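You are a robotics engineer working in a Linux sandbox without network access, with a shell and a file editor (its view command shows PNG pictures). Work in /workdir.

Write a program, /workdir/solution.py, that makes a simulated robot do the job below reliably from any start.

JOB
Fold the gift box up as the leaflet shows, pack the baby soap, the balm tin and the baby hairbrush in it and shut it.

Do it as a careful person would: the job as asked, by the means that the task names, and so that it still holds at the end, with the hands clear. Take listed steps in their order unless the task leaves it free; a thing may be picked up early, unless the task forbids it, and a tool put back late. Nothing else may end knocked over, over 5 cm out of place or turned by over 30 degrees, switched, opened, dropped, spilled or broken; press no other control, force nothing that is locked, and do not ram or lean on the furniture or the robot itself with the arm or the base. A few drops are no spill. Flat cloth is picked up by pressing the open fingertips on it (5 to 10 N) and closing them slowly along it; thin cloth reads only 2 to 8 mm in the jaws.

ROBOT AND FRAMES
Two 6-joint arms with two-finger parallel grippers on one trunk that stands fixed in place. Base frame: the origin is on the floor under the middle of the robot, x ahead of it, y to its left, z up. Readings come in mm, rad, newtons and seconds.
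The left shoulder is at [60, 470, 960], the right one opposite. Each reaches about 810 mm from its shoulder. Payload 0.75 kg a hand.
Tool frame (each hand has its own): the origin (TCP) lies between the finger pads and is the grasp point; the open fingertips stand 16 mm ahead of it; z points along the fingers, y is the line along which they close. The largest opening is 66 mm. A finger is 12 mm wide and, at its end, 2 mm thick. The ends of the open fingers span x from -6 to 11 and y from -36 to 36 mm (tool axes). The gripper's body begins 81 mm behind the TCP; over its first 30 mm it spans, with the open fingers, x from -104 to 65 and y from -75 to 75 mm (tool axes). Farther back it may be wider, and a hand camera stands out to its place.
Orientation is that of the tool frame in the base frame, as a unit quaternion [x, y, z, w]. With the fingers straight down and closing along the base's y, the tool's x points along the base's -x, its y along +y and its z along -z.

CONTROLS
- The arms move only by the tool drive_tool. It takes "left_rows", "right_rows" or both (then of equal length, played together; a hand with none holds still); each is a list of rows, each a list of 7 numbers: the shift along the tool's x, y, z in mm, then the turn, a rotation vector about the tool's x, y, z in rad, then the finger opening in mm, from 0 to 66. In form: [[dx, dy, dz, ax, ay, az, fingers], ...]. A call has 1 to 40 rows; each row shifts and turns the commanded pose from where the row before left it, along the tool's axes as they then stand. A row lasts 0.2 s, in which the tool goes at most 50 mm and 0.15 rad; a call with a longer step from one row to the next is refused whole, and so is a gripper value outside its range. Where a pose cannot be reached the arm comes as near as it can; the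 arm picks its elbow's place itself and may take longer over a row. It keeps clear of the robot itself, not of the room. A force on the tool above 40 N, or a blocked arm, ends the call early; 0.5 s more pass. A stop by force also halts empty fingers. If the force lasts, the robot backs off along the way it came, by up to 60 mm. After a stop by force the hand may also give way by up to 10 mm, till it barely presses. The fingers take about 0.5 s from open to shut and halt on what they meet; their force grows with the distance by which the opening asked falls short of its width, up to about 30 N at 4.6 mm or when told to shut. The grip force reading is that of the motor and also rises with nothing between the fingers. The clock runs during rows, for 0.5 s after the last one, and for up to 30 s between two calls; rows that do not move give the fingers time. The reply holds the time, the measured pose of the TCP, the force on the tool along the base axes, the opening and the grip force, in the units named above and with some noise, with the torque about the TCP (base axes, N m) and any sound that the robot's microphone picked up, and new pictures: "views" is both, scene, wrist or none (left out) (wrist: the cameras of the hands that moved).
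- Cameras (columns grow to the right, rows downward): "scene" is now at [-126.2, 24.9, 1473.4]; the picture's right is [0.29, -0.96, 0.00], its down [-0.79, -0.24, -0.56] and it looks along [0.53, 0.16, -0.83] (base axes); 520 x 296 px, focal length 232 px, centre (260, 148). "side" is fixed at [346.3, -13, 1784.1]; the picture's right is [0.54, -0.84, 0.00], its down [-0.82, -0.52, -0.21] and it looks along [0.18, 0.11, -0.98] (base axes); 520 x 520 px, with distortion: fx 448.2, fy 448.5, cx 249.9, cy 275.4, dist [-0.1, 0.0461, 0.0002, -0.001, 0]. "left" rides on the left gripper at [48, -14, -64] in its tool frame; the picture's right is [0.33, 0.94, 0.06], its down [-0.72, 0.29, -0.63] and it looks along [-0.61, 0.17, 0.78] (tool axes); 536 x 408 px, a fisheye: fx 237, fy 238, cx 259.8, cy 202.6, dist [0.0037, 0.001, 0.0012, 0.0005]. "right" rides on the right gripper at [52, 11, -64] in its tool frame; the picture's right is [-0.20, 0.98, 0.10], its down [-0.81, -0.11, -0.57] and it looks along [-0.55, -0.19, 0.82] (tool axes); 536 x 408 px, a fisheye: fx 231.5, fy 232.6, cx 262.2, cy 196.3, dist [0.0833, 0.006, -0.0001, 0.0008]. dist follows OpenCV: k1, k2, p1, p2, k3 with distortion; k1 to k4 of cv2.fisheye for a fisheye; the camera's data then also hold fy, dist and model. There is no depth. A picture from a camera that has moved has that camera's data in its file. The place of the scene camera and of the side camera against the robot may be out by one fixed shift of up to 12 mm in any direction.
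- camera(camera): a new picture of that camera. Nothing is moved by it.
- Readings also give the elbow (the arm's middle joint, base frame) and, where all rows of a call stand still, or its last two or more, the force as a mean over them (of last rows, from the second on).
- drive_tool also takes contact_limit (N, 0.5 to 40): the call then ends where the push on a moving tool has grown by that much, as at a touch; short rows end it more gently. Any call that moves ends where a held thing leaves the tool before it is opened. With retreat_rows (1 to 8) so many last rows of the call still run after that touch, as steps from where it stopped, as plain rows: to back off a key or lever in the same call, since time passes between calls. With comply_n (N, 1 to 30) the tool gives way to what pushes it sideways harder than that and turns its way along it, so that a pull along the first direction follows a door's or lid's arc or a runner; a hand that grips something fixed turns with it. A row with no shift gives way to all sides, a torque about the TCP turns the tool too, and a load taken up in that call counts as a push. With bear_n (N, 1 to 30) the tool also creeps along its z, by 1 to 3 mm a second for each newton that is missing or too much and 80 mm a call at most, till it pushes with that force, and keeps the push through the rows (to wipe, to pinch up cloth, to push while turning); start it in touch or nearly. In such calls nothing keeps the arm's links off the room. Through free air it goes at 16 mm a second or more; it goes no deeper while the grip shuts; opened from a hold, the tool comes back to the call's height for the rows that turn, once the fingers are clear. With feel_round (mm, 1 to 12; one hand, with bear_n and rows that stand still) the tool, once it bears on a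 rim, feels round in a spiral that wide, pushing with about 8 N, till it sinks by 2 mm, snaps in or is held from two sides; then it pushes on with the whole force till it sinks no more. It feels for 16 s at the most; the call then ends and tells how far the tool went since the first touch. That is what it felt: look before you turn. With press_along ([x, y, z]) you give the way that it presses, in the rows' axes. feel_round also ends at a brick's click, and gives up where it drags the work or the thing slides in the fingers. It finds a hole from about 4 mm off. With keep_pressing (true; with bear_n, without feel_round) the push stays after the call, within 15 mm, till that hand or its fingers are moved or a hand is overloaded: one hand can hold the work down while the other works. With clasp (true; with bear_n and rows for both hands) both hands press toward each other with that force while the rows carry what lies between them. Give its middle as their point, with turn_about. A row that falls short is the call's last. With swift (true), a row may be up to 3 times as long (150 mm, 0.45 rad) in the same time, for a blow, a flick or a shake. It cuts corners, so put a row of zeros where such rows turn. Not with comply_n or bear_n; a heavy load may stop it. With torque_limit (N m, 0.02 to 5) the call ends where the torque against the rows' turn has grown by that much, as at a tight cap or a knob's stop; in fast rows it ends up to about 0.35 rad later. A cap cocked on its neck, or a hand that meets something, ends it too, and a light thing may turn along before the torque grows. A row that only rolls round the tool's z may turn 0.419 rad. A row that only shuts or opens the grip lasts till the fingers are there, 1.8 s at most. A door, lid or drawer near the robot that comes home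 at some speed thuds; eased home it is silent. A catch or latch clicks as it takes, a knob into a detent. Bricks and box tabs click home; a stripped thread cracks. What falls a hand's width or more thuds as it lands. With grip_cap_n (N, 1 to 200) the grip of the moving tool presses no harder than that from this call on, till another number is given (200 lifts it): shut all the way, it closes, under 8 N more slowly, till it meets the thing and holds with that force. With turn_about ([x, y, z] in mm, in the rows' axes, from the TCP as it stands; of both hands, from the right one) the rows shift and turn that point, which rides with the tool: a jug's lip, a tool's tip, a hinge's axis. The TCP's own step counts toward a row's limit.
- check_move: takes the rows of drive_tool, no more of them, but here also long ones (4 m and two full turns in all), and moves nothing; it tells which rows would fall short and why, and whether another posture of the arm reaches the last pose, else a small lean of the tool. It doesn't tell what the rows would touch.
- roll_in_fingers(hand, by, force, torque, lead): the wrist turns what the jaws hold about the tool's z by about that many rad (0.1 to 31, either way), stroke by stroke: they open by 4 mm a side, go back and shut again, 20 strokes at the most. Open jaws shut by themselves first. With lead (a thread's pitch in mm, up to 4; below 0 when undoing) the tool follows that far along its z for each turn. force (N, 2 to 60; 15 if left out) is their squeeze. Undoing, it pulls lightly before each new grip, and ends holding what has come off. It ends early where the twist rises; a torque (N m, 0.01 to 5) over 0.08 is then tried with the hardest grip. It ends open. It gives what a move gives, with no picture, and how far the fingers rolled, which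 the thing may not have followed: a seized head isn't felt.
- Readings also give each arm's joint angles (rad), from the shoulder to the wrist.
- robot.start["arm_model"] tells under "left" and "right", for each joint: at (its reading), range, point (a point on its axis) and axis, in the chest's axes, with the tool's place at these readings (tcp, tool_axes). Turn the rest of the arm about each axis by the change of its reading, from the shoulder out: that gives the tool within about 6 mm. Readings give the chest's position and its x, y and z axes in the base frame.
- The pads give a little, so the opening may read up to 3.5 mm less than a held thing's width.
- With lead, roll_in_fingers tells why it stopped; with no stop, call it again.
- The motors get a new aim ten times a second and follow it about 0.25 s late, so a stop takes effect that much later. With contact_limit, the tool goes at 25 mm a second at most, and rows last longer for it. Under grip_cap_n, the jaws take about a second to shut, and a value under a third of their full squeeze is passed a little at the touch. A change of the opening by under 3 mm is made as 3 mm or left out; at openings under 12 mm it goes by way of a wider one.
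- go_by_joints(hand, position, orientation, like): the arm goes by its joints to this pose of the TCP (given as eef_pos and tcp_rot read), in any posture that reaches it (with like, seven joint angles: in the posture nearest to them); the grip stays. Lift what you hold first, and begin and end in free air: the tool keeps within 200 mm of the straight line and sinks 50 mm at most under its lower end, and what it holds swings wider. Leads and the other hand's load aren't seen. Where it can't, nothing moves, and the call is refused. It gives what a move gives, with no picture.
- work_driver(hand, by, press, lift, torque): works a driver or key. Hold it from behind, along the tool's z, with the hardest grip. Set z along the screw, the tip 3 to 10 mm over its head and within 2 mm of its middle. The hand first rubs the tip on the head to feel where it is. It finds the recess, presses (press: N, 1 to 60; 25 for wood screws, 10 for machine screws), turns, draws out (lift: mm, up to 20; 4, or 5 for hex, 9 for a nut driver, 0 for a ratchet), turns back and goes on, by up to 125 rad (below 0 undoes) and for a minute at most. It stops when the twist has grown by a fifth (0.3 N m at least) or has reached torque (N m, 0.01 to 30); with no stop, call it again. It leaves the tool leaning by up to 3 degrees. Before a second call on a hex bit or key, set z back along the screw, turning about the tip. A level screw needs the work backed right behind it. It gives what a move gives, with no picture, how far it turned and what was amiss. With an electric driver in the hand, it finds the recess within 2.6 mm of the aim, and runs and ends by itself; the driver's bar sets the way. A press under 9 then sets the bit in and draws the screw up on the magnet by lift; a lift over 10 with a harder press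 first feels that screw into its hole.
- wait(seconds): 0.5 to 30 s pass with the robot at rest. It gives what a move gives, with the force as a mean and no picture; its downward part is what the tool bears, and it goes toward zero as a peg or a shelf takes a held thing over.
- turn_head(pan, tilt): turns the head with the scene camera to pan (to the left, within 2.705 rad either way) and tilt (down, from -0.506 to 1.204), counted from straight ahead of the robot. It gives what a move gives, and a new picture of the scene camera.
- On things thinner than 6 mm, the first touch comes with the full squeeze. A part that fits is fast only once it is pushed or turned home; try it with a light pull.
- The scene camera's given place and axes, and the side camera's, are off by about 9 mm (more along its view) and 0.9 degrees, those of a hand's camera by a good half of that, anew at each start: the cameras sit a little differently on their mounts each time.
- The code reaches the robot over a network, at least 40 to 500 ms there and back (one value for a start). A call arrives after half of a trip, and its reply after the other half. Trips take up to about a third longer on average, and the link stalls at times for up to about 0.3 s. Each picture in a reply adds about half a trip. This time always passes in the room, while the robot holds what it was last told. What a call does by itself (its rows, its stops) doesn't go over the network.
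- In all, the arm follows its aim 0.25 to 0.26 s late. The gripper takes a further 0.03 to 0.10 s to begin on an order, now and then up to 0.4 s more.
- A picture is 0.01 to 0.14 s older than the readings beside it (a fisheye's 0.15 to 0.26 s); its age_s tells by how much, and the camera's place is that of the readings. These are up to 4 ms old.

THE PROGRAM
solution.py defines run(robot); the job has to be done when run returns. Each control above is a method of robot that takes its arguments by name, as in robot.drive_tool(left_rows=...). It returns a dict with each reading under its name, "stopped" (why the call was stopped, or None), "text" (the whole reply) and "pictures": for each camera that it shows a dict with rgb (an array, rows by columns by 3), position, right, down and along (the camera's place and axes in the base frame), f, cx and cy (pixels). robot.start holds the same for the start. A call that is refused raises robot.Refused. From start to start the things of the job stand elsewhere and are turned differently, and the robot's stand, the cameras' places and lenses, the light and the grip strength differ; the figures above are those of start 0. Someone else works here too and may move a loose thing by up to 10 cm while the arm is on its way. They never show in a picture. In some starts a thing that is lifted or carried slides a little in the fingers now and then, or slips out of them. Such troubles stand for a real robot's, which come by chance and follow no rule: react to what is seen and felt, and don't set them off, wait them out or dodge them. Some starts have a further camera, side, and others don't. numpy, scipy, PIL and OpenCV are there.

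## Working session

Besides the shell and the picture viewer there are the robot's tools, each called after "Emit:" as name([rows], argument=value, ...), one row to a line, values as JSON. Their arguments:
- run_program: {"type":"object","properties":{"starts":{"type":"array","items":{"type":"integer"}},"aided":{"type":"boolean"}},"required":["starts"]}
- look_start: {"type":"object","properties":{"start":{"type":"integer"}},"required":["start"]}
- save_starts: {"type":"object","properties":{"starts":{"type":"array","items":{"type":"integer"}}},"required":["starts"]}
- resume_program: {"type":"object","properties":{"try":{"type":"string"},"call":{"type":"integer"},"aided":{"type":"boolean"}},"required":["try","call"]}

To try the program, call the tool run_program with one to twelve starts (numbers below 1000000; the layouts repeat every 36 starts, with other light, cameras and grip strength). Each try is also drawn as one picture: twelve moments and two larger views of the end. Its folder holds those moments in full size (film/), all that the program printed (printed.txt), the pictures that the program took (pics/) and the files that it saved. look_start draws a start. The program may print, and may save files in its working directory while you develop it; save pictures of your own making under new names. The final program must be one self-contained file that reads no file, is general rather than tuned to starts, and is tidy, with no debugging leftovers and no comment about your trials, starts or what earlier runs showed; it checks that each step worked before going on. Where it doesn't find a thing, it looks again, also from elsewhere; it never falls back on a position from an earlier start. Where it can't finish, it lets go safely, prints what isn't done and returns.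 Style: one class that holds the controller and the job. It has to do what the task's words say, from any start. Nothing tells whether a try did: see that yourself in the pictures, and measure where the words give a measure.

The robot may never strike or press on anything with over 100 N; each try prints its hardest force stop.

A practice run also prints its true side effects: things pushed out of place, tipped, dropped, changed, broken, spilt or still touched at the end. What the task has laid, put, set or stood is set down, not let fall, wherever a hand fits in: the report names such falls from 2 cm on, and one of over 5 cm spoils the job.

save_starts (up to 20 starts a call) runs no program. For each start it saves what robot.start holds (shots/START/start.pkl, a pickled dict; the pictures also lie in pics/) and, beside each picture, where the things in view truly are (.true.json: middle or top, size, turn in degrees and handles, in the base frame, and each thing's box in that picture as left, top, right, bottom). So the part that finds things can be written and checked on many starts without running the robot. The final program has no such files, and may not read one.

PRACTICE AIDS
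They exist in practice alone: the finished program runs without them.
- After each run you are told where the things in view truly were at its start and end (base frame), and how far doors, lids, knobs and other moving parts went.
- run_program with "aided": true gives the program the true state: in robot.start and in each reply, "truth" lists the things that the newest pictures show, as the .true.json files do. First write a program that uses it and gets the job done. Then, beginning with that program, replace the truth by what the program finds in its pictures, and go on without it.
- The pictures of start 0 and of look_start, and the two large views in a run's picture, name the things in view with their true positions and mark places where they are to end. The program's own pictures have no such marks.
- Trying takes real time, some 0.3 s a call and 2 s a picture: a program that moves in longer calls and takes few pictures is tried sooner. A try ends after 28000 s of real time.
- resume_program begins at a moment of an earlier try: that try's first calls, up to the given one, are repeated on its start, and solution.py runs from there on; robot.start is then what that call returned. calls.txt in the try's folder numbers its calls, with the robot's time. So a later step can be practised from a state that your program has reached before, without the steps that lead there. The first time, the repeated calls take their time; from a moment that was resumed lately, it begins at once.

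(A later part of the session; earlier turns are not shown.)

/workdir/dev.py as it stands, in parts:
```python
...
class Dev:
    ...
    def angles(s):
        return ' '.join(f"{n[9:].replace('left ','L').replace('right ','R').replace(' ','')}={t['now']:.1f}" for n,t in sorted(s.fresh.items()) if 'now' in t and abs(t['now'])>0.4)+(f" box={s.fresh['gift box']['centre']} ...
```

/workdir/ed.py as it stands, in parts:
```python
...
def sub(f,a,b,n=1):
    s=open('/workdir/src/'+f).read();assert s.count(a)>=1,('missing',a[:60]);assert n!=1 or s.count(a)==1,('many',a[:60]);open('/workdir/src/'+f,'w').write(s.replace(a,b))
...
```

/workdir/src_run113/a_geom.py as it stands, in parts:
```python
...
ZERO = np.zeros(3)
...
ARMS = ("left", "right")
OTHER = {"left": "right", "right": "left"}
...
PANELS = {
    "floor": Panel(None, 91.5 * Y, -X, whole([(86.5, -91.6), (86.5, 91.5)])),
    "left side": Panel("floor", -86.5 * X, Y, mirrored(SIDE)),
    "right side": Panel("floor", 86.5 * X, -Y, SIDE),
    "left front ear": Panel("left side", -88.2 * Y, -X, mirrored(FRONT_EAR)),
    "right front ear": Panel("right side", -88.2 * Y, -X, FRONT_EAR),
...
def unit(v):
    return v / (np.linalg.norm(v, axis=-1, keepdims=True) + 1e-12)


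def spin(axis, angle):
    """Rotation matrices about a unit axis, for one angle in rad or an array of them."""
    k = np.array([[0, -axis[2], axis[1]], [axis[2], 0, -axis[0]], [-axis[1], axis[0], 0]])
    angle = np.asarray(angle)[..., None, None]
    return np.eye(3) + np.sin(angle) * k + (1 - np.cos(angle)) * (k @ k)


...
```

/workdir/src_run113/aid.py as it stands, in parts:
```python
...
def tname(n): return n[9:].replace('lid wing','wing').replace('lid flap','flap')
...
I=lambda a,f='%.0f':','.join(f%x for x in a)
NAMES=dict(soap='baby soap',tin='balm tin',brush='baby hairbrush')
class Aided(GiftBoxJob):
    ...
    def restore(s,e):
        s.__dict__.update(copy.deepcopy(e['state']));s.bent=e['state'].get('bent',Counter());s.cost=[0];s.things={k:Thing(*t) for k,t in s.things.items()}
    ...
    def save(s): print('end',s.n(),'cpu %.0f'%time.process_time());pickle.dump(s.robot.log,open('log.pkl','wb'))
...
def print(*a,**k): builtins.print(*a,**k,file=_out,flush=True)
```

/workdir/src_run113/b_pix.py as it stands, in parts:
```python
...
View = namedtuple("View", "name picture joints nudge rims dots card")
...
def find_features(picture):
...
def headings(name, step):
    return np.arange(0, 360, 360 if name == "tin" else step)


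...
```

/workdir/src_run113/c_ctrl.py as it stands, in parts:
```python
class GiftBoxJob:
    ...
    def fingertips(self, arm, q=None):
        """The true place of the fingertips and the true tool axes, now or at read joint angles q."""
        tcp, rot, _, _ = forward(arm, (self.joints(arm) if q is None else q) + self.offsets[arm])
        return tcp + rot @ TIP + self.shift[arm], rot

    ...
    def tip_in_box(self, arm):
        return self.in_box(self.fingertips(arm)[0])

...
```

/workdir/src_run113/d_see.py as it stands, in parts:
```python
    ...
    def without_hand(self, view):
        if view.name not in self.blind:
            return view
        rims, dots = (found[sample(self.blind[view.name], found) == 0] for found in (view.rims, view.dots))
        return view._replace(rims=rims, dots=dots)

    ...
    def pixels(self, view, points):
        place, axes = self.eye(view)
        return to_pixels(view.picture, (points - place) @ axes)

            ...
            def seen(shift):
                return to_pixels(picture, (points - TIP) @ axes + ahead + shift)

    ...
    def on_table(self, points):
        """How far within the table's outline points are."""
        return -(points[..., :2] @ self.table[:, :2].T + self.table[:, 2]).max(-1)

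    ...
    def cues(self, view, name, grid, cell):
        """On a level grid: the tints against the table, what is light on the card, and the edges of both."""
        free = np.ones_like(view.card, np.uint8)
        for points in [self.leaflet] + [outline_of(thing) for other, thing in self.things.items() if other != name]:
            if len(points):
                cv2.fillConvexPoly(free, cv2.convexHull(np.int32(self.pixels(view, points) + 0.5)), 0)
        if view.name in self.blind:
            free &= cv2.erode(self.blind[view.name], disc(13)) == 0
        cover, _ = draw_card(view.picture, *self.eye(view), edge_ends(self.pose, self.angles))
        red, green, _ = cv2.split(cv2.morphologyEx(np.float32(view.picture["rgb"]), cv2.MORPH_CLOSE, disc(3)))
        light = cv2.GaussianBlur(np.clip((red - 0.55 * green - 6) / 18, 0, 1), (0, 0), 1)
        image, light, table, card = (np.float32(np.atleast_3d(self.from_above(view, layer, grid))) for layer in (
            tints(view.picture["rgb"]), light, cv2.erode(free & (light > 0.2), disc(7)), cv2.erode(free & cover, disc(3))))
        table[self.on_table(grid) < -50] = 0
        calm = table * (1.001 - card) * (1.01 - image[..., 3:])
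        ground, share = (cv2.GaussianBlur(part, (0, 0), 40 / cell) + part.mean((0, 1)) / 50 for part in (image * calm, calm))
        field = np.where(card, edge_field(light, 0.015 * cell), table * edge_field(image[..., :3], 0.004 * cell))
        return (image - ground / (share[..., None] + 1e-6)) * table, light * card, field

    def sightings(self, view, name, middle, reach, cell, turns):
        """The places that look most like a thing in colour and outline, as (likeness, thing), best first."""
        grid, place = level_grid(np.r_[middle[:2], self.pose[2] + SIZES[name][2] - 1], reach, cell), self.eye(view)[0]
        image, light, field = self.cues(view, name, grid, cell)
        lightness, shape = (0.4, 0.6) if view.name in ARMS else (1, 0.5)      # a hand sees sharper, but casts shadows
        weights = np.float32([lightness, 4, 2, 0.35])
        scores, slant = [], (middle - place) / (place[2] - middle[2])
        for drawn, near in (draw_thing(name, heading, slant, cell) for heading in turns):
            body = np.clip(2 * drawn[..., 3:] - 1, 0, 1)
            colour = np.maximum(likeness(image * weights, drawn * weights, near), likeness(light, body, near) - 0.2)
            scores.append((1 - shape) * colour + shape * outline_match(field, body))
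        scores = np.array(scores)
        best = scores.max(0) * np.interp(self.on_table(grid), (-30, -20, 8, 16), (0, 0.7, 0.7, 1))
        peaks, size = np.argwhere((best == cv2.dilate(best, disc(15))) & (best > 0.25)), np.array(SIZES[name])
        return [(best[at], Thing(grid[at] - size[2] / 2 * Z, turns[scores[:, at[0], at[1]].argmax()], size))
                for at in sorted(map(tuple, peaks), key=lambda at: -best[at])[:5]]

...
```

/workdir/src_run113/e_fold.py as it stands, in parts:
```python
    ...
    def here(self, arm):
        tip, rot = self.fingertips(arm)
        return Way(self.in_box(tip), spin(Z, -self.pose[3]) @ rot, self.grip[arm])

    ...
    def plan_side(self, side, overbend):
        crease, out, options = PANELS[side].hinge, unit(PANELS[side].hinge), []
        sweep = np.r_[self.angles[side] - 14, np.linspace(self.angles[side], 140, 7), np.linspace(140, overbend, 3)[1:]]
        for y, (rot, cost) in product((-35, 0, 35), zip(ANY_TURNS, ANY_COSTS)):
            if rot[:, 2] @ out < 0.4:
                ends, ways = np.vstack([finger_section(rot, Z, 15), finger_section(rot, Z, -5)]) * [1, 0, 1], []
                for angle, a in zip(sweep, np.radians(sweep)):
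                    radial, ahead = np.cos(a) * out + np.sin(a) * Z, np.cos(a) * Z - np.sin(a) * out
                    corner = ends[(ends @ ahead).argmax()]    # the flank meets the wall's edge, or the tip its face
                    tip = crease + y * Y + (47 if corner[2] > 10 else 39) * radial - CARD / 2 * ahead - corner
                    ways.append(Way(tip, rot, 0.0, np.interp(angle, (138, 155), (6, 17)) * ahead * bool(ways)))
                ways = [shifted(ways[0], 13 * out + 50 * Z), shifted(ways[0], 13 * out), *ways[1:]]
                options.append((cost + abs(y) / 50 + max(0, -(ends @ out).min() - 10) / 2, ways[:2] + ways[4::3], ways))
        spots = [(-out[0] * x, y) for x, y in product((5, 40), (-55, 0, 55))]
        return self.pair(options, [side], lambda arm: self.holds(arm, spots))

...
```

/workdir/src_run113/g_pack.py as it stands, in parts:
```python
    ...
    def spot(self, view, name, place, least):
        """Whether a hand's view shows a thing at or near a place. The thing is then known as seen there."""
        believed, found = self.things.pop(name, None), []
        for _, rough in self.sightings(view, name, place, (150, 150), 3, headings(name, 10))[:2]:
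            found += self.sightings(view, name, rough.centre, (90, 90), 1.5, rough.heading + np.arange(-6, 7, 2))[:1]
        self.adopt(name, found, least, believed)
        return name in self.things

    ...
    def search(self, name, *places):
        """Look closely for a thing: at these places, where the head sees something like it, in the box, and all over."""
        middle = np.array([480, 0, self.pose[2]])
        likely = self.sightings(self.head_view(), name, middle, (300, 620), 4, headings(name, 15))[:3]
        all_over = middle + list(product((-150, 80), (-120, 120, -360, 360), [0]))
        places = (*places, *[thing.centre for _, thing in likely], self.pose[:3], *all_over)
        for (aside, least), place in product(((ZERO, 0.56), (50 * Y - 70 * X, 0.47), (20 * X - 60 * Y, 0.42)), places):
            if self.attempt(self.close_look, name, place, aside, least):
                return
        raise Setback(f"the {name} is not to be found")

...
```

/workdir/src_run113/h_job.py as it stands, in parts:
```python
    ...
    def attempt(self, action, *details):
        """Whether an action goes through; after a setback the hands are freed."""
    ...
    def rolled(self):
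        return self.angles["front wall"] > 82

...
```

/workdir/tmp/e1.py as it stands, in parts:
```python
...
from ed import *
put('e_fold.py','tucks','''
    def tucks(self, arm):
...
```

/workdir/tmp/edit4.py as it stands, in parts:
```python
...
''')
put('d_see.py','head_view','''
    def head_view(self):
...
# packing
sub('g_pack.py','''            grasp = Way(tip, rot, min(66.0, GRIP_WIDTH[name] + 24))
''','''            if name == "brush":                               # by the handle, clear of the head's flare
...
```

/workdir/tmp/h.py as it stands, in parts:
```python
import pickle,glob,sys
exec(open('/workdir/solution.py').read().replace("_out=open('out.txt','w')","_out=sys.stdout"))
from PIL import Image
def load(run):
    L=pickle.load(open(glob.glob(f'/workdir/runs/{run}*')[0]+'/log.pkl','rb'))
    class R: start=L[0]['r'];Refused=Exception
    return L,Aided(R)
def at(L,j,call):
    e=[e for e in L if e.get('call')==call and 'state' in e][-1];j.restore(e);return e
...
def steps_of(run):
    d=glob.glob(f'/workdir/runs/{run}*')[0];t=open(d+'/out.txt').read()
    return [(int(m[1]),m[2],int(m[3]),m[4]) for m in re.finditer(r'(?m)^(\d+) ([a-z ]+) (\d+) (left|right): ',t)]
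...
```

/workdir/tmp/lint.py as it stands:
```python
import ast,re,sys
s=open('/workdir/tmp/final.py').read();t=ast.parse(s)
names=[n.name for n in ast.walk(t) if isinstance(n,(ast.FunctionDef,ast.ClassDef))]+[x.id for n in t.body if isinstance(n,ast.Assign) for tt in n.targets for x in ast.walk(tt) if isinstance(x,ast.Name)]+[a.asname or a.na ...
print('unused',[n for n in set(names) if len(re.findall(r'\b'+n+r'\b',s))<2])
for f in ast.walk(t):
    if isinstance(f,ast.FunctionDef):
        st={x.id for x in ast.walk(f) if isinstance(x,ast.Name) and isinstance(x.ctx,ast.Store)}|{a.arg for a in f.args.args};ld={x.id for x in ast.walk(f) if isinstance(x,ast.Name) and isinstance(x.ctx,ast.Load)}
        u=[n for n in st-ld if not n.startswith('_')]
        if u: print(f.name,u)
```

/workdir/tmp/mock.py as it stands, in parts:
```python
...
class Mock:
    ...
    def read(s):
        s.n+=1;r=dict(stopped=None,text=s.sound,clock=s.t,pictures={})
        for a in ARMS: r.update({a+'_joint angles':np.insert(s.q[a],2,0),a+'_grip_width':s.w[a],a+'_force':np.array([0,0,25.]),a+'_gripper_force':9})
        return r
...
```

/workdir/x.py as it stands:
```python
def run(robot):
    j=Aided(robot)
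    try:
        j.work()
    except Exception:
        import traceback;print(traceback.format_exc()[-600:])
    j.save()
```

View /workdir/tmp/v.png

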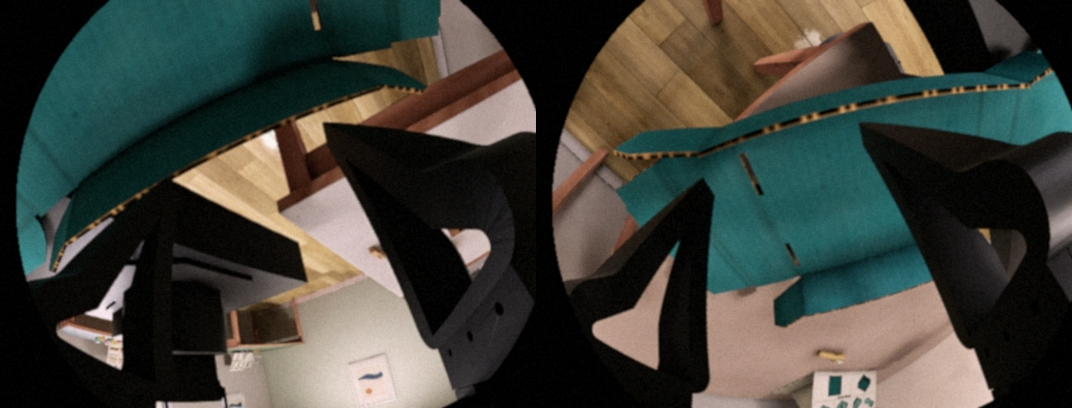

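```bash
cd /workdir && export OMP_NUM_THREADS=1; cat > tmp/c27.py <<'E'
exec(open('/workdir/tmp/h.py').read())
D=[]
for run in sys.argv[2:]:
    run=run.split('/')[-1];L,j=load(run);S=steps_of(run)
    looks=[e['call'] for e in L if e.get('mark')=='look']
    for c,t,cost,arm in S:
        if t.endswith('upright') and c<len(L):
            side=t[8:-8];b=max(x for x in looks if x<c);at(L,j,b);out=unit(PANELS[side].hinge);rows=[]
            for i in range(b+1,c+1):
                r=L[i]['r']
                if 'left_force' not in r: continue
                j.reading=r;h=j.here(arm);p=h.tip-PANELS[side].hinge
                if abs(p[0])<70 and p[2]<48 and p@out<25:
                    T={tname(x['name']):x['now'] for x in r.get('truth') or [] if 'now' in x}
                    rows.append(dict(i=i,p=p,rot=h.rot,F=np.array(r[arm+'_force'])@spin(Z,j.pose[3]),a=T.get(side),hold=j.tip_in_box(OTHER[arm])))
            a=[x for x in looks if x>c];at(L,j,a[0] if a else b)
            D.append(dict(run=run,c=c,arm=arm,side=side,out=out,rows=rows,rest=j.angles[side]))
    del L
pickle.dump(D,open(sys.argv[1],'wb'))
E
(python tmp/c27.py tmp/sw1.pkl runs/107_* runs/103_* runs/102_* &) ; python tmp/c27.py tmp/sw2.pkl runs/108_* runs/113_*; sleep 25; cat > tmp/c28.py <<'E'
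import pickle,numpy as np
D=pickle.load(open('/workdir/tmp/sw1.pkl','rb'))+pickle.load(open('/workdir/tmp/sw2.pkl','rb'));Z=np.array([0,0,1.]);R=[];PEN=[]
for d in D:
    rows=d['rows']
    if len(rows)<4: continue
    k=int(np.argmax([np.linalg.norm(r['F']) for r in rows[:5]]));r=rows[k];a=np.radians(r['a'] or 155);out=d['out'];n=-(np.cos(a)*Z-np.sin(a)*out)
    t=abs(r['rot'].T@n);back=rows[5] if len(rows)>5 else rows[-1]
    R.append((d['run'][:3]+d['run'][-4:],d['c'],d['arm'][0]+d['side'][0],t[0],t[1],np.linalg.norm(r['F']),r['F']@n,max((x['a'] or 0) for x in rows),d['rest'],-back['F']@out,np.linalg.norm(back['hold']-rows[0]['hold'])))
    for r in rows[1:5]:
        if r['a']:
            a=np.radians(r['a']);n=-(np.cos(a)*Z-np.sin(a)*out);t=abs(r['rot'].T@n)
            PEN.append((r['F']@n,1.5-(r['p']@n-4.85*t[0]-1.56*t[1]),r['a'],t[0],t[1]))
print(len(R));A=np.array([r[3:] for r in R]);print(np.percentile(A,[5,25,50,75,95,100],axis=0).round(2))
for r in sorted(R,key=lambda r:-r[9]-r[10]/2)[:10]: print(*r[:3],*['%.2f'%x for x in r[3:5]],*['%.0f'%x for x in r[5:]])
P=np.array(PEN)
for lo in range(0,28,4):
    m=(P[:,0]>=lo)&(P[:,0]<lo+4)
    if m.any(): print('F',lo,m.sum(),'pen',np.percentile(P[m,1],[25,50,75]).round(1),'angle',np.percentile(P[m,2],[10,50,90]).round(0))
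E
python tmp/c28.py
```

```text
147
[[1.000e-02 1.000e-02 1.377e+01 1.340e+01 0.000e+00 8.616e+01 1.080e+00
  0.000e+00]
 [2.300e-01 1.700e-01 1.639e+01 1.554e+01 1.477e+02 8.922e+01 2.010e+00
  2.000e-01]
 [4.000e-01 3.300e-01 1.786e+01 1.720e+01 1.590e+02 9.070e+01 2.480e+00
  6.600e-01]
 [6.500e-01 4.300e-01 1.905e+01 1.845e+01 1.601e+02 9.227e+01 2.950e+00
  1.170e+00]
 [7.600e-01 6.500e-01 2.132e+01 2.050e+01 1.609e+02 9.453e+01 3.880e+00
  2.670e+00]
 [8.000e-01 7.900e-01 2.581e+01 2.345e+01 1.611e+02 9.614e+01 1.173e+01
  1.690e+01]]
113t279 451 rl 0.17 0.68 22 20 0 88 12 17
103t180 321 rr 0.37 0.79 15 15 144 86 10 10
102t175 346 lr 0.11 0.77 19 19 147 82 8 4
107t233 323 lr 0.02 0.74 15 14 142 83 7 6
107t216 415 ll 0.23 0.01 17 17 160 91 3 6
103t182 446 ll 0.80 0.26 19 19 148 78 4 2
113t279 287 lr 0.43 0.42 18 17 0 90 3 2
103t213 379 lr 0.63 0.49 18 18 147 87 3 3
102t149 274 rr 0.45 0.40 18 18 160 90 4 0
102t144 425 ll 0.16 0.18 15 15 161 90 4 0
F 0 2 pen [-1.2 -0.9 -0.7] angle [148. 152. 156.]
F 4 70 pen [-0.8  0.1  0.7] angle [135. 138. 155.]
F 8 105 pen [-0.3  0.5  0.9] angle [138. 141. 156.]
F 12 160 pen [-0.2  0.3  1. ] angle [143. 150. 160.]
F 16 128 pen [-0.4  0.2  0.9] angle [147. 152. 161.]
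F 20 11 pen [-0.4  0.1  0.6] angle [149. 161. 161.]
```

```bash
cd /workdir && cat > tmp/c29.py <<'E'
import pickle,numpy as np
D=pickle.load(open('/workdir/tmp/sw1.pkl','rb'))+pickle.load(open('/workdir/tmp/sw2.pkl','rb'));Z=np.array([0,0,1.]);R=[]
for d in D:
    rows=d['rows']
    if len(rows)<4: continue
    out=d['out'];a=np.radians(150);n=-(np.cos(a)*Z-np.sin(a)*out);rot=rows[2]['rot'];back=rows[5] if len(rows)>5 else rows[-1]
    R.append((abs(rot[:,1]@n),f"{d['run'][:3]}_{d['run'][-3:]} y.n {abs(rot[:,1]@n):.2f} x.n {abs(rot[:,0]@n):.2f} z.out {rot[:,2]@out:.2f} rest {d['rest']:.0f} pull {-back['F']@out:.0f} "+' '.join(f"({-r['p']@out:.0f},{r['p'][2]:.0f}|{r['a'] or 0:.0f}|{np.linalg.norm(r['F']):.0f})" for r in rows[:5]),rot[:,2]@out,d['rest'],max(r['a'] or 0 for r in rows),abs(rot[:,0]@n)))
for r in sorted(R,reverse=True)[:13]: print(r[1])
A=np.array([(r[0],*r[2:]) for r in R])
for lo in np.arange(-.7,.4,.15):
    m=(A[:,1]>=lo)&(A[:,1]<lo+.15)
    if m.any(): print('z.out %.2f'%lo,m.sum(),'rest',np.percentile(A[m,2],[0,25,50,75]).round(0),'max',np.percentile(A[m&(A[:,3]>0),3],[0,25,50]).round(0) if (m&(A[:,3]>0)).any() else '')
E
python tmp/c29.py
```

```text
113_279 y.n 0.74 x.n 0.13 z.out 0.24 rest 88 pull 12 (20,26|0|8) (25,26|0|10) (29,23|0|13) (33,22|0|22) (32,20|0|17)
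113_268 y.n 0.74 x.n 0.12 z.out 0.23 rest 94 pull 3 (31,28|0|5) (33,24|0|9) (36,20|0|9) (37,17|0|16) (37,17|0|18)
102_175 y.n 0.74 x.n 0.13 z.out 0.23 rest 82 pull 8 (18,22|134|9) (27,26|136|9) (29,23|140|14) (31,21|145|18) (32,20|147|19)
103_180 y.n 0.73 x.n 0.36 z.out 0.39 rest 86 pull 10 (14,21|136|7) (17,20|139|10) (32,18|144|11) (32,18|144|15) (33,18|144|15)
103_190 y.n 0.64 x.n 0.03 z.out 0.14 rest 91 pull 2 (23,31|130|5) (25,28|136|6) (29,26|142|11) (32,23|148|19) (35,19|156|6)
102_148 y.n 0.64 x.n 0.03 z.out 0.14 rest 89 pull 3 (23,28|134|9) (24,26|137|10) (27,23|143|16) (30,21|149|17) (33,17|156|16)
108_247 y.n 0.64 x.n 0.03 z.out 0.13 rest 91 pull 3 (23,30|131|7) (25,28|135|7) (28,24|142|11) (31,21|148|16) (33,18|153|16)
113_268 y.n 0.64 x.n 0.02 z.out 0.13 rest 89 pull 2 (21,32|0|7) (28,28|0|9) (32,25|0|12) (36,18|0|17) (37,15|0|17)
108_245 y.n 0.64 x.n 0.02 z.out 0.14 rest 90 pull 2 (20,30|129|7) (25,26|138|10) (29,23|144|11) (34,18|154|18) (35,16|159|16)
107_234 y.n 0.64 x.n 0.03 z.out 0.13 rest 91 pull 2 (22,31|130|8) (25,28|136|8) (28,24|142|12) (29,22|148|16) (33,18|156|17)
103_213 y.n 0.64 x.n 0.03 z.out 0.13 rest 94 pull 3 (29,28|138|7) (30,28|140|7) (32,25|146|11) (36,19|156|16) (38,17|160|15)
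108_242 y.n 0.64 x.n 0.03 z.out 0.13 rest 86 pull 3 (21,28|125|8) (26,24|135|8) (28,22|140|12) (31,19|145|17) (32,19|147|15)
107_228 y.n 0.64 x.n 0.03 z.out 0.13 rest 88 pull 3 (25,28|132|7) (27,26|136|8) (30,23|141|10) (32,20|147|16) (33,19|150|17)
z.out -0.40 2 rest [90. 90. 90. 90.] max [160. 160. 160.]
z.out -0.25 3 rest [90. 91. 92. 93.] max [161. 161. 161.]
z.out -0.10 64 rest [84. 90. 92. 94.] max [145. 159. 160.]
z.out 0.05 26 rest [83. 89. 90. 92.] max [142. 156. 159.]
z.out 0.20 47 rest [82. 88. 90. 91.] max [147. 150. 158.]
z.out 0.35 5 rest [78. 86. 87. 89.] max [144. 147. 148.]
```

```bash
cd /workdir; cat > tmp/ed1.py <<'E'
import sys;sys.path.insert(0,'/workdir')
from ed import *
sub('e_fold.py','''            if rot[:, 2] @ out < 0.4:
''','''            against = max(0, rot[:, 2] @ out)                 # a thin fingertip that meets the wall like a chisel digs in
            if against < 0.3 and abs(rot[:, 1] @ unit(out + 1.73 * Z)) < 0.55:
''')
sub('e_fold.py','''                options.append((cost + abs(y) / 50 + max(0, -(ends @ out).min() - 10) / 2, ways[:2] + ways[4::3], ways))
''','''                cost += 8 * against + abs(y) / 50 + max(0, -(ends @ out).min() - 10) / 2
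                options.append((cost, ways[:2] + ways[4::3], ways))
''')
E
python tmp/ed1.py; sh mk2.sh x.py; cat > tmp/c30.py <<'E'
exec(open('/workdir/tmp/h.py').read())
for run in sys.argv[1:]:
    run=run.split('/')[-1];L,j=load(run);S=steps_of(run);o=[];seen=set()
    looks=[e['call'] for e in L if e.get('mark')=='look']
    for c,t,cost,arm in S:
        if t.endswith('upright') and t not in seen:
            seen.add(t);side=t[8:-8];at(L,j,max(x for x in looks if x<c));out=unit(PANELS[side].hinge)
            try: p=j.plan_side(side,157);rot=p[2][2][0].rot;o.append(f"{side[0]} {cost}{arm[0]}>{p[0]:.0f}{p[1][0]} z{rot[:,2]@out:.2f} y{abs(rot[:,1]@unit(out+1.73*Z)):.2f} x{abs(rot[:,0]@unit(out+1.73*Z)):.2f}")
            except Setback: o.append(f"{side[0]} {cost}>none")
    print(run[-3:],*o,sep=' | ');del L
E
export OMP_NUM_THREADS=1; (python tmp/c30.py runs/107_start2[123][0-6] > tmp/o1.txt 2>&1 &); python tmp/c30.py runs/113_* runs/107_start218; cat tmp/o1.txt; for s in 255 259 262 263 266 268 285; do echo "== $s"; grep -E 'Setback|!' runs/113_start$s/out.txt | grep -v 'heard\|left the tool\|^Setback: stopped' | sed 's/ at \[.*//' | cut -c1-90 | uniq -c | head -8; done
```

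```text
253 | r 3r>3r z0.00 y0.51 x0.50 | l 1l>1l z0.00 y0.50 x0.22
255 | r 1r>1r z0.00 y0.50 x0.22 | l 3l>3l z0.00 y0.20 x0.51
259 | r 4l>4l z-0.00 y0.39 x0.50 | l 5l>7l z0.26 y0.00 x0.71
261 | r 4l>6l z-0.00 y0.51 x0.50 | l 3l>4l z0.13 y0.02 x0.64
262 | r 4r>6r z0.23 y0.13 x0.74 | l 2l>2l z0.00 y0.50 x0.22
263 | r 4l>5l z-0.00 y0.51 x0.50 | l 4r>4r z0.00 y0.50 x0.00
265 | r 4r>4r z0.00 y0.51 x0.50 | l 1l>1l z-0.13 y0.32 x0.29
266 | r 4l>6l z-0.00 y0.51 x0.50 | l 5l>5l z0.00 y0.35 x0.35
268 | r 1l>1l z-0.00 y0.22 x0.50 | l 4r>4r z-0.00 y0.20 x0.51
272 | r 4l>6l z-0.00 y0.51 x0.50 | l 4l>5r z-0.00 y0.51 x0.20
279 | r 3l>3l z-0.00 y0.39 x0.50 | l 5r>6r z-0.00 y0.51 x0.20
285 | r 4l>5l z-0.00 y0.50 x0.39 | l 10r>13l z0.26 y0.50 x0.50
218 | r 1r>1r z0.00 y0.50 x0.22 | l 2r>2r z-0.00 y0.50 x0.22
216 | r 3r>3r z0.00 y0.39 x0.50 | l 1l>1l z-0.39 y0.17 x0.18
220 | r 2r>2r z0.00 y0.39 x0.50 | l 1l>1l z0.00 y0.50 x0.22
221 | r 2l>2l z-0.00 y0.39 x0.50 | l 2r>2r z-0.13 y0.32 x0.29
233 | r 4l>4l z-0.00 y0.50 x0.39 | l 1r>1r z-0.13 y0.32 x0.29
234 | r 3l>3l z-0.00 y0.50 x0.39 | l 11l>13l z0.26 y0.00 x0.71
235 | r 3l>3l z-0.00 y0.39 x0.50 | l 2r>3r z-0.00 y0.20 x0.51
== 255
      1    ! 211 row 5 (right hand): 46 N 
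      1 211 right side 1 right: Setback: stopped in row 5 (right hand): the force on the tool pass
      1    ! 235 row 5 (right hand): 43 N 
      1 235 right side 1 right: Setback: stopped in row 5 (right hand): the force on the tool pass
      1    ! 538 row 8 (right hand): 40 N 
      1 538 inner wall 6 right: Setback: stopped in row 8 (right hand): the force on the tool pass
== 259
     12 Setback: no soap is seen
      1    ! 998 row 12 (left hand): 42 N 
      1 998 left wing 4 left: Setback: stopped in row 12 (left hand): the force on the tool passed
== 262
      1 Setback: the soap is not in the hand
== 263
      1 Setback: the tin is not in the hand
== 266
      1    ! 123 row 13 (left hand): 40 N 
== 268
     10 Setback: no tin is seen
== 285
     48 Setback: no tin is seen
```

```bash
cd /workdir && for s in 259 268 285; do echo "== $s"; grep -E ' see (tin|soap)|head sees|laid (tin|soap)' runs/113_start$s/out.txt | grep -v 'None 0.[0-3]' | sed 's/ see / /; s/ None//' | tr '\n' ';' | cut -c1-1100; echo; done; sed -n '/^   ! 123/,+2p' runs/113_start266/out.txt | cut -c1-100; grep -B3 "^   ! 123" runs/113_start266/out.txt | cut -c1-100
```

```text
== 259
42 soap 0.54 ;48 soap 0.50 ;74 soap 0.46 ;124 soap 263,-43,352 0.54 ;130 tin 386,-58,0 0.83 ;159 tin 386,-60,0 0.81 ;171 laid tin 470,-310,45;177 soap 252,-40,352 0.53 ;180 soap 253,-42,352 0.53 ;195 laid soap 550,-370,225;1210 soap 552,-365,224 0.75 ;1224 laid soap 359,72,272;1236 soap 361,69,272 0.81 ;1240 tin 471,-312,0 0.77 ;1252 laid tin 431,75,272;1264 soap 0.53 ;1264 tin 434,79,0 0.86 ;1264 soap 360,67,272 0.57 ;

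== 268
41 soap 468,-100,68 0.82 ;47 tin 0.56 ;60 tin 0.43 ;115 tin 352,-246,0 0.56 ;124 soap 472,-100,70 0.73 ;138 laid soap 390,-350,135;511 tin 352,-246,0 0.50 ;525 laid tin 450,-430,45;1160 soap 387,-350,134 0.77 ;1177 laid soap 440,38,269;1189 soap 439,41,268 0.86 ;1193 tin 450,-432,0 0.64 ;1207 laid tin 366,48,89;1220 soap 441,40,270 0.86 ;1220 tin 364,49,-6 0.76 ;

== 285
44 soap 350,-104,160 0.82 ;50 tin 272,-74,-6 0.75 ;59 soap 353,-106,160 0.76 ;70 laid soap 390,-370,45;106 tin 0.42 ;179 tin 0.42 ;192 tin 0.41 ;251 tin 242,16,-4 0.47 ;254 tin 0.41 ;260 tin 0.44 ;266 tin 0.43 ;332 tin 0.40 ;337 tin 0.41 ;350 tin 0.40 ;402 tin 0.41 ;421 tin 243,16,-4 0.46 ;433 laid tin 330,-310,90;1357 soap 390,-373,42 0.75 ;1372 laid soap 447,61,276;1384 soap 445,61,276 0.83 ;1387 tin 332,-317,-4 0.79 ;1401 laid tin 372,48,126;1413 soap 444,59,276 0.79 ;1413 tin 369,49,-6 0.88 ;

   ! 123 row 13 (left hand): 40 N 
Setback: stopped in row 13 (left hand): the force on the tool passed its limit at 40 N 
131 slide from 418,110,733,30 gap -3,-90,-0,-30 l(0,280)146 r(0,-170)142
98 see brush 305,-136,258 0.79 
110 laid brush 310,-370,270
113 slide from 422,141,733,40 gap -7,-121,0,-40 l(0,220)151 r(-50,-170)180
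   ! 123 row 13 (left hand): 40 N 
```

```bash
cd /workdir && sed -n '/^SIZES/,$p' src/b_pix.py; cat > tmp/c23.py <<'E'
exec(open('/workdir/tmp/h.py').read())
ims=[]
for run,cs,P in (('113_start259',(42,),(249,-45)),('113_start268',(47,511),(348,-249)),('113_start285',(251,254,421),(240,16))):
  L,j=load(run)
  for c in cs:
    st,(n,p,q),name,a=L[c]['spots'][0];j.restore(dict(state=st));v=j.without_hand(View(n,p,q,np.zeros(6),*find_features(p)))
    print(c,a,'%.0f'%j.on_table(np.array([*P,0.])))
    im=p['rgb'].copy();px=j.pixels(v,np.array([[*P,j.pose[2]+10]]))[0];cv2.circle(im,tuple(np.int32(px).tolist()),3,(255,0,0));ims.append(im[::1,40:-40])
Image.fromarray(np.vstack([np.hstack(ims[:3]),np.hstack(ims[3:])])).resize((1026,612)).save('tmp/v.png')
E
python tmp/c23.py
```

```text
SIZES = {"soap": (77, 49, 22), "tin": (53, 53, 21), "brush": (122, 34, 20)}
GRIP_WIDTH, GRIP_HEIGHT = {"tin": 52, "soap": 48, "brush": 18}, {"tin": 10, "soap": 10, "brush": 5}
PACKING_ORDER = ("brush", "soap", "tin")
LOOKS = {
    "soap": [(3, 0, 0, 0, 56, 43, -0.06, 0, 0, 0), (4, 0, 0, 0, 45, 32, -0.14, 0, 0, 0.4),
             *[(30, 0, 0, z, 35.5, 22.7, -0.2, 0.05, 0.35, 1) for z in (0, 7, 14)],
             (30, 0, 0, 22, 35.5, 22.7, 0.1, 0.03, 0.4, 1), (30, 0, 6, 22, 35.5, 16.7, 0.27, -0.04, -0.12, 1)],
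    "tin": [(2, 0, 0, 0, 42, 42, -0.06, 0, 0, 0), (2, 0, 0, 0, 32, 32, -0.12, 0, 0, 0.4),
            *[(2, 0, 0, z, 24.5, 24.5, -0.2, 0, -0.03, 1) for z in (0, 7, 14, 21)],
            (2, 0, 0, 21, 22.5, 22.5, 0.17, 0.1, -0.1, 1)],
    "brush": [(3, -3, 0, 0, 85, 34, -0.04, 0, 0, 0), (4, -26, 0, 0, 41, 17, -0.15, 0, 0, 0.4),
              (2, 32, 0, 0, 31, 24, -0.13, 0, 0, 0.4), (5, -26, 0, 7, 38, 8, 0.13, 0.06, 0.13, 1),
              (2, 32, 0, 7, 25, 16, 0.05, 0.06, 0.13, 1), (8, 31, 0, 18, 16, 8, 0.13, -0.01, -0.04, 1)],
}


def headings(name, step):
    return np.arange(0, 360, 360 if name == "tin" else step)


def tints(rgb):
    """For each pixel how light, pink, yellow and rich in edges it is."""
    light = np.log(np.float32(rgb) + 15)
    edges = np.linalg.norm(cv2.GaussianBlur(light, (0, 0), 0.7) - cv2.GaussianBlur(light, (0, 0), 1.4), axis=2)
    red, green, blue = np.moveaxis(cv2.GaussianBlur(light, (0, 0), 0.8), -1, 0)
    return np.dstack([(red + green + blue) / 3, red - green, (red + green) / 2 - blue,
                      np.clip(cv2.GaussianBlur(edges, (0, 0), 1) / 0.06, 0, 1)])


def draw_thing(name, heading, slant, cell):
    """The tints of a thing as seen along a slant on a level grid at the height of its top, and where they count."""
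    grid = level_grid(SIZES[name][2] * Z, [SIZES[name][0] / 2 + 32] * 2, cell / 2)
    image = np.zeros((*grid.shape[:2], 4), np.float32)
    for power, x, y, z, length, width, *tint in LOOKS[name]:
        local = (grid + slant * (SIZES[name][2] - z)) @ turn(Z, heading) - [x, y, 0]
        image[abs(local[..., 0] / length) ** power + abs(local[..., 1] / width) ** power < 1] = tint
    return cv2.GaussianBlur(image, (0, 0), 2)[::2, ::2], np.float32(image[::2, ::2].any(2))


def edge_field(image, faint):
    """For each pixel a vector at twice the angle of its edge, of unit length where that is neither faint nor tangled."""
    down, right = np.gradient(image, axis=(0, 1))
    parts = np.stack([right ** 2 - down ** 2, 2 * right * down, right ** 2 + down ** 2], 2).sum(3)
    parts = cv2.GaussianBlur(parts, (0, 0), 0.7)
    return parts[..., :2] / (parts[..., 2:] + faint ** 2)


def correlate(image, drawn):
    return sum(cv2.filter2D(image[..., k], -1, drawn[..., k], borderType=cv2.BORDER_CONSTANT) for k in range(image.shape[2]))


def outline_match(field, body):
    """For every place in an edge field, how well it follows a body's outline. Parallel lines count for nothing."""
    outline = edge_field(body, 1)
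    weight = np.linalg.norm(outline, axis=2, keepdims=True)
    balanced = outline - weight * outline.sum((0, 1)) / weight.sum()
    return correlate(field, balanced) / (unit(outline) * balanced).sum()


def likeness(image, drawn, near):
    """For every place in an image of some channels, its correlation with a drawn thing."""
    near = near / near.sum()
    image, drawn = image - image.mean((0, 1)), drawn - np.einsum("ij,ijk", near, drawn)
    spread = cv2.filter2D((image ** 2).sum(2), -1, near) - (np.atleast_3d(cv2.filter2D(image, -1, near)) ** 2).sum(2)
    own = (near * (drawn ** 2).sum(2)).sum()
    return correlate(image, drawn * near[..., None]) / np.sqrt(own * (abs(spread) + 0.1 * own))


EYE_TO_TIP = np.array([-46.0, 0, 80])
RING = turn(Z, np.arange(0, 360, 30)) @ X


42 (array([272.  , -40.  , 741.83]), 0.56) -9
47 (array([ 360.  , -244.  ,  745.38]), 0.56) 76
511 (array([ 356.5 , -245.5 ,  745.21]), 0.52) 76
251 (array([248.  ,  16.  , 741.46]), 0.42) -22
254 (array([242.  ,  16.  , 741.46]), 0.52) -22
421 (array([ 330.  , -120.  ,  731.96]), 0.42) -22
```

View /workdir/tmp/v.png

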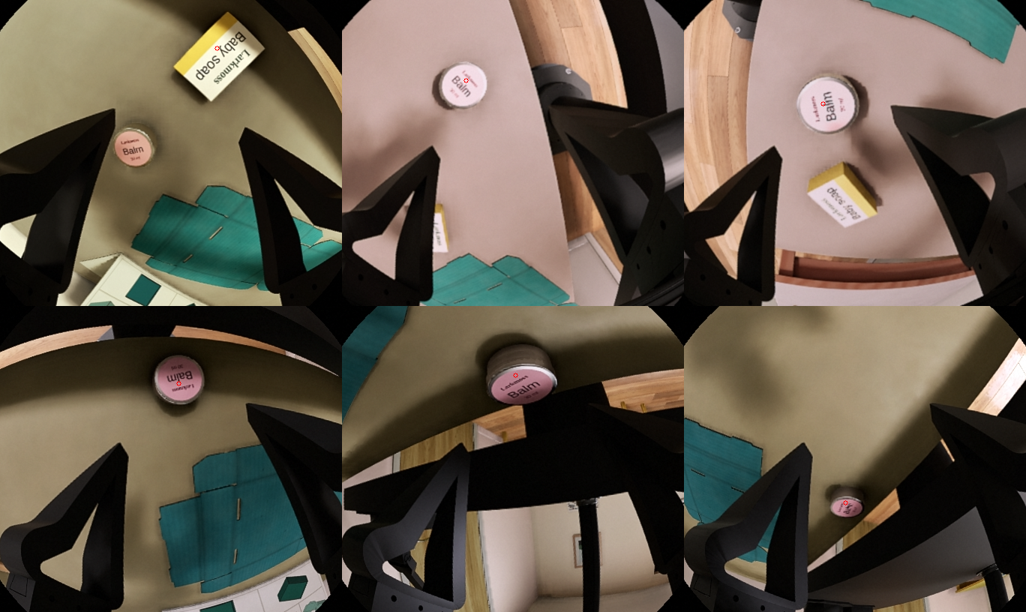

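```bash
cd /workdir && cat > tmp/c31.py <<'E'
import sys
src=open('/workdir/tmp/h.py').read().replace('''.replace("_out=open''','''.replace("np.interp(self.on_table(grid), (-30, -20, 8, 16), (0, 0.7, 0.7, 1))","(self.on_table(grid)>-70)").replace("self.on_table(grid) < -50","self.on_table(grid) < -90").replace("_out=open''')
exec(src)
R=[]
for run in sys.argv[2:]:
    run=run.split('/')[-1];L,j=load(run)
    for c,e in enumerate(L):
        for st,(n,p,q),name,a in e.get('spots',[]):
            j.restore(dict(state=st));v=j.without_hand(View(n,p,q,np.zeros(6),*find_features(p)));j.things.pop(name,None)
            T=[t['centre'] for k in range(c,max(c-12,0),-1) for t in L[k]['r'].get('truth') or [] if t['name']==NAMES[name]][:1]
            for k,(s0,rough) in enumerate(j.sightings(v,name,a[0],(150,150),3,headings(name,10))[:2]):
                for s,t in j.sightings(v,name,rough.centre,(90,90),1.5,rough.heading+np.arange(-6,7,2))[:1]:
                    R.append((run,c,name,k,s,t.centre[:2],j.on_table(t.centre),np.linalg.norm(t.centre[:2]-T[0][:2]) if T else -1,j.rolled() and np.linalg.norm(a[0]-j.pose[:3])<1))
    del L
pickle.dump(R,open(sys.argv[1],'wb'))
E
export OMP_NUM_THREADS=1; (python tmp/c31.py tmp/sp1.pkl runs/107_* runs/108_start2[23]* > tmp/o1.txt 2>&1 &); timeout 560 python tmp/c31.py tmp/sp2.pkl runs/113_* runs/108_start2[45]*; cat tmp/o1.txt; cat > tmp/c32.py <<'E'
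import pickle,numpy as np
from collections import defaultdict
R=pickle.load(open('/workdir/tmp/sp1.pkl','rb'))+pickle.load(open('/workdir/tmp/sp2.pkl','rb'));G=defaultdict(list)
for run,c,name,k,s,p,o,d,box in R:
    if o<16 and s>.42: G[run[-3:],name,int(round(p[0]/40)*40),int(round(p[1]/40)*40)].append((s,o,d))
for k,v in G.items(): print(*k,'on %.0f d %.0f'%v[0][1:],*['%.2f'%x for x in sorted([x[0] for x in v])[::-1][:5]])
for name in ('tin','soap','brush'):
    t=[r[4] for r in R if r[2]==name and 0<=r[7]<25 and r[3]==0];f=[r[4] for r in R if r[2]==name and r[7]>=25]
    print(name,'true',len(t),np.sort(t)[:6].round(2),'false',len(f),np.sort(f)[::-1][:8].round(2))
E
python tmp/c32.py
```

```text
237 soap 480 -360 on -28 d 104 0.49
259 soap 240 -40 on -5 d -1 0.77 0.76 0.75 0.73 0.56
259 soap 280 -40 on 4 d -1 0.77
285 tin 280 -80 on 13 d -1 0.78
285 tin 240 0 on -30 d -1 0.78 0.75 0.74 0.74 0.70
285 tin 240 40 on -26 d -1 0.51
241 soap 560 -360 on -18 d 71 0.45
242 tin 240 -200 on 14 d 3 0.55 0.55
242 tin 240 -280 on 13 d 3 0.55 0.49
245 soap 360 -400 on -38 d 112 0.58
247 soap 360 -400 on -40 d 86 0.57
tin true 106 [0.35 0.41 0.43 0.48 0.49 0.51] false 25 [0.48 0.46 0.44 0.43 0.4  0.37 0.36 0.34]
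soap true 127 [0.65 0.71 0.71 0.71 0.72 0.73] false 72 [0.58 0.57 0.49 0.49 0.48 0.46 0.46 0.45]
brush true 170 [0.51 0.51 0.52 0.53 0.54 0.56] false 151 [0.42 0.42 0.42 0.41 0.41 0.41 0.41 0.41]
```

```bash
cd /workdir && cat > tmp/ed1.py <<'E'
import sys;sys.path.insert(0,'/workdir')
from ed import *
sub('d_see.py','''        table[self.on_table(grid) < -50] = 0
''','''        table[self.on_table(grid) < (-90 if view.name in ARMS else -50)] = 0
''')
sub('d_see.py','''        best = scores.max(0) * np.interp(self.on_table(grid), (-30, -20, 8, 16), (0, 0.7, 0.7, 1))
''','''        limit, trust = (-70, 0.8) if view.name in ARMS else (-20, 0.7)       # the table is larger than the head sees it
        best = scores.max(0) * np.interp(self.on_table(grid), (limit - 10, limit, 8, 16), (0, trust, trust, 1))
''')
sub('g_pack.py','''product(((ZERO, 0.56), (50 * Y - 70 * X, 0.47), (20 * X - 60 * Y, 0.42)), places):
            if self.attempt(self.close_look, name, place, aside, least):''','''product(SEARCH_PASSES, places):
            if self.attempt(self.close_look, name, place, aside, least + 0.05 * (name == "soap")):''')
sub('b_pix.py','''EYE_TO_TIP =''','''# The rounds of a search: from how far aside it looks, and the likeness that it asks for.
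SEARCH_PASSES = ((ZERO, 0.51), (50 * Y - 70 * X, 0.47), (20 * X - 60 * Y, 0.42))
EYE_TO_TIP =''')
E
python tmp/ed1.py; sh mk2.sh x.py; export OMP_NUM_THREADS=1; grep -B3 -A3 "not in the hand" runs/113_start262/out.txt runs/113_start263/out.txt -h | cut -c1-80; cat > tmp/c33.py <<'E'
exec(open('/workdir/tmp/h.py').read())
for run,cs in (('113_start259',(42,)),('113_start268',(47,511)),('113_start285',(251,254))):
  L,j=load(run)
  for c in cs:
    st,(n,p,q),name,a=L[c]['spots'][0];j.restore(dict(state=st));j.spot(j.without_hand(View(n,p,q,np.zeros(6),*find_features(p))),name,a[0],.51)
L,j=load('113_start266');at(L,j,113)
for i in range(120,124):
    j.reading=r=L[i]['r'];print(i,*[f"{a[0]}({I(j.fingertips(a)[0])}) F({I(r[a+'_force'])})" for a in ARMS])
E
python tmp/c33.py
```

```text
47 see tin 300,-98,-2 0.82 
53 see brush 629,-115,312 0.72 
56 see soap 390,-198,312 0.77 
Setback: the soap is not in the hand
74 see soap 325,-182,310 0.86 
77 see soap 325,-180,310 0.74 
88 laid soap 410,-370,270
--
48 see tin 284,-50,-6 0.81 
54 see brush 572,84,2 0.68 
58 see tin 284,-54,-6 0.83 
Setback: the tin is not in the hand
78 see tin 240,-136,0 0.73 
82 see tin 238,-138,-4 0.74 
96 laid tin 430,-310,135
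0 see soap 254,-40,352 0.61 
0 see tin 357,-247,-6 0.56 
0 see tin 352,-246,0 0.50 
0 see tin 238,18,-4 0.59 
0 see tin 238,16,-4 0.55 
120 l(282,310,736) F(-6,4,22) r(492,-24,737) F(-1,-1,13)
121 l(282,310,736) F(-6,4,27) r(492,-24,737) F(2,0,17)
122 l(282,309,736) F(-9,5,24) r(490,-24,737) F(4,5,18)
123 l(310,297,737) F(0,1,-0) r(457,-65,739) F(-3,-3,0)
```

```bash
cd /workdir && export OMP_NUM_THREADS=1 && cat mkf.sh && sh mkf.sh && wc -l solution.py && sh mkf.sh tmp/final.py; python tmp/lint.py; cmp solution.py tmp/final.py; grep -n "open(\|pickle\|truth" solution.py | head; ls runs | tail -15
```

```text
# builds the final program
( cat /workdir/src/[a-h]_*.py; printf '\n\ndef run(robot):\n    GiftBoxJob(robot).work()\n' ) > ${1:-/workdir/solution.py}
2100 solution.py
unused ['run', '__init__']
110_start221
111_start251
112_start251
113_start253
113_start255
113_start259
113_start261
113_start262
113_start263
113_start265
113_start266
113_start268
113_start272
113_start279
113_start285
```

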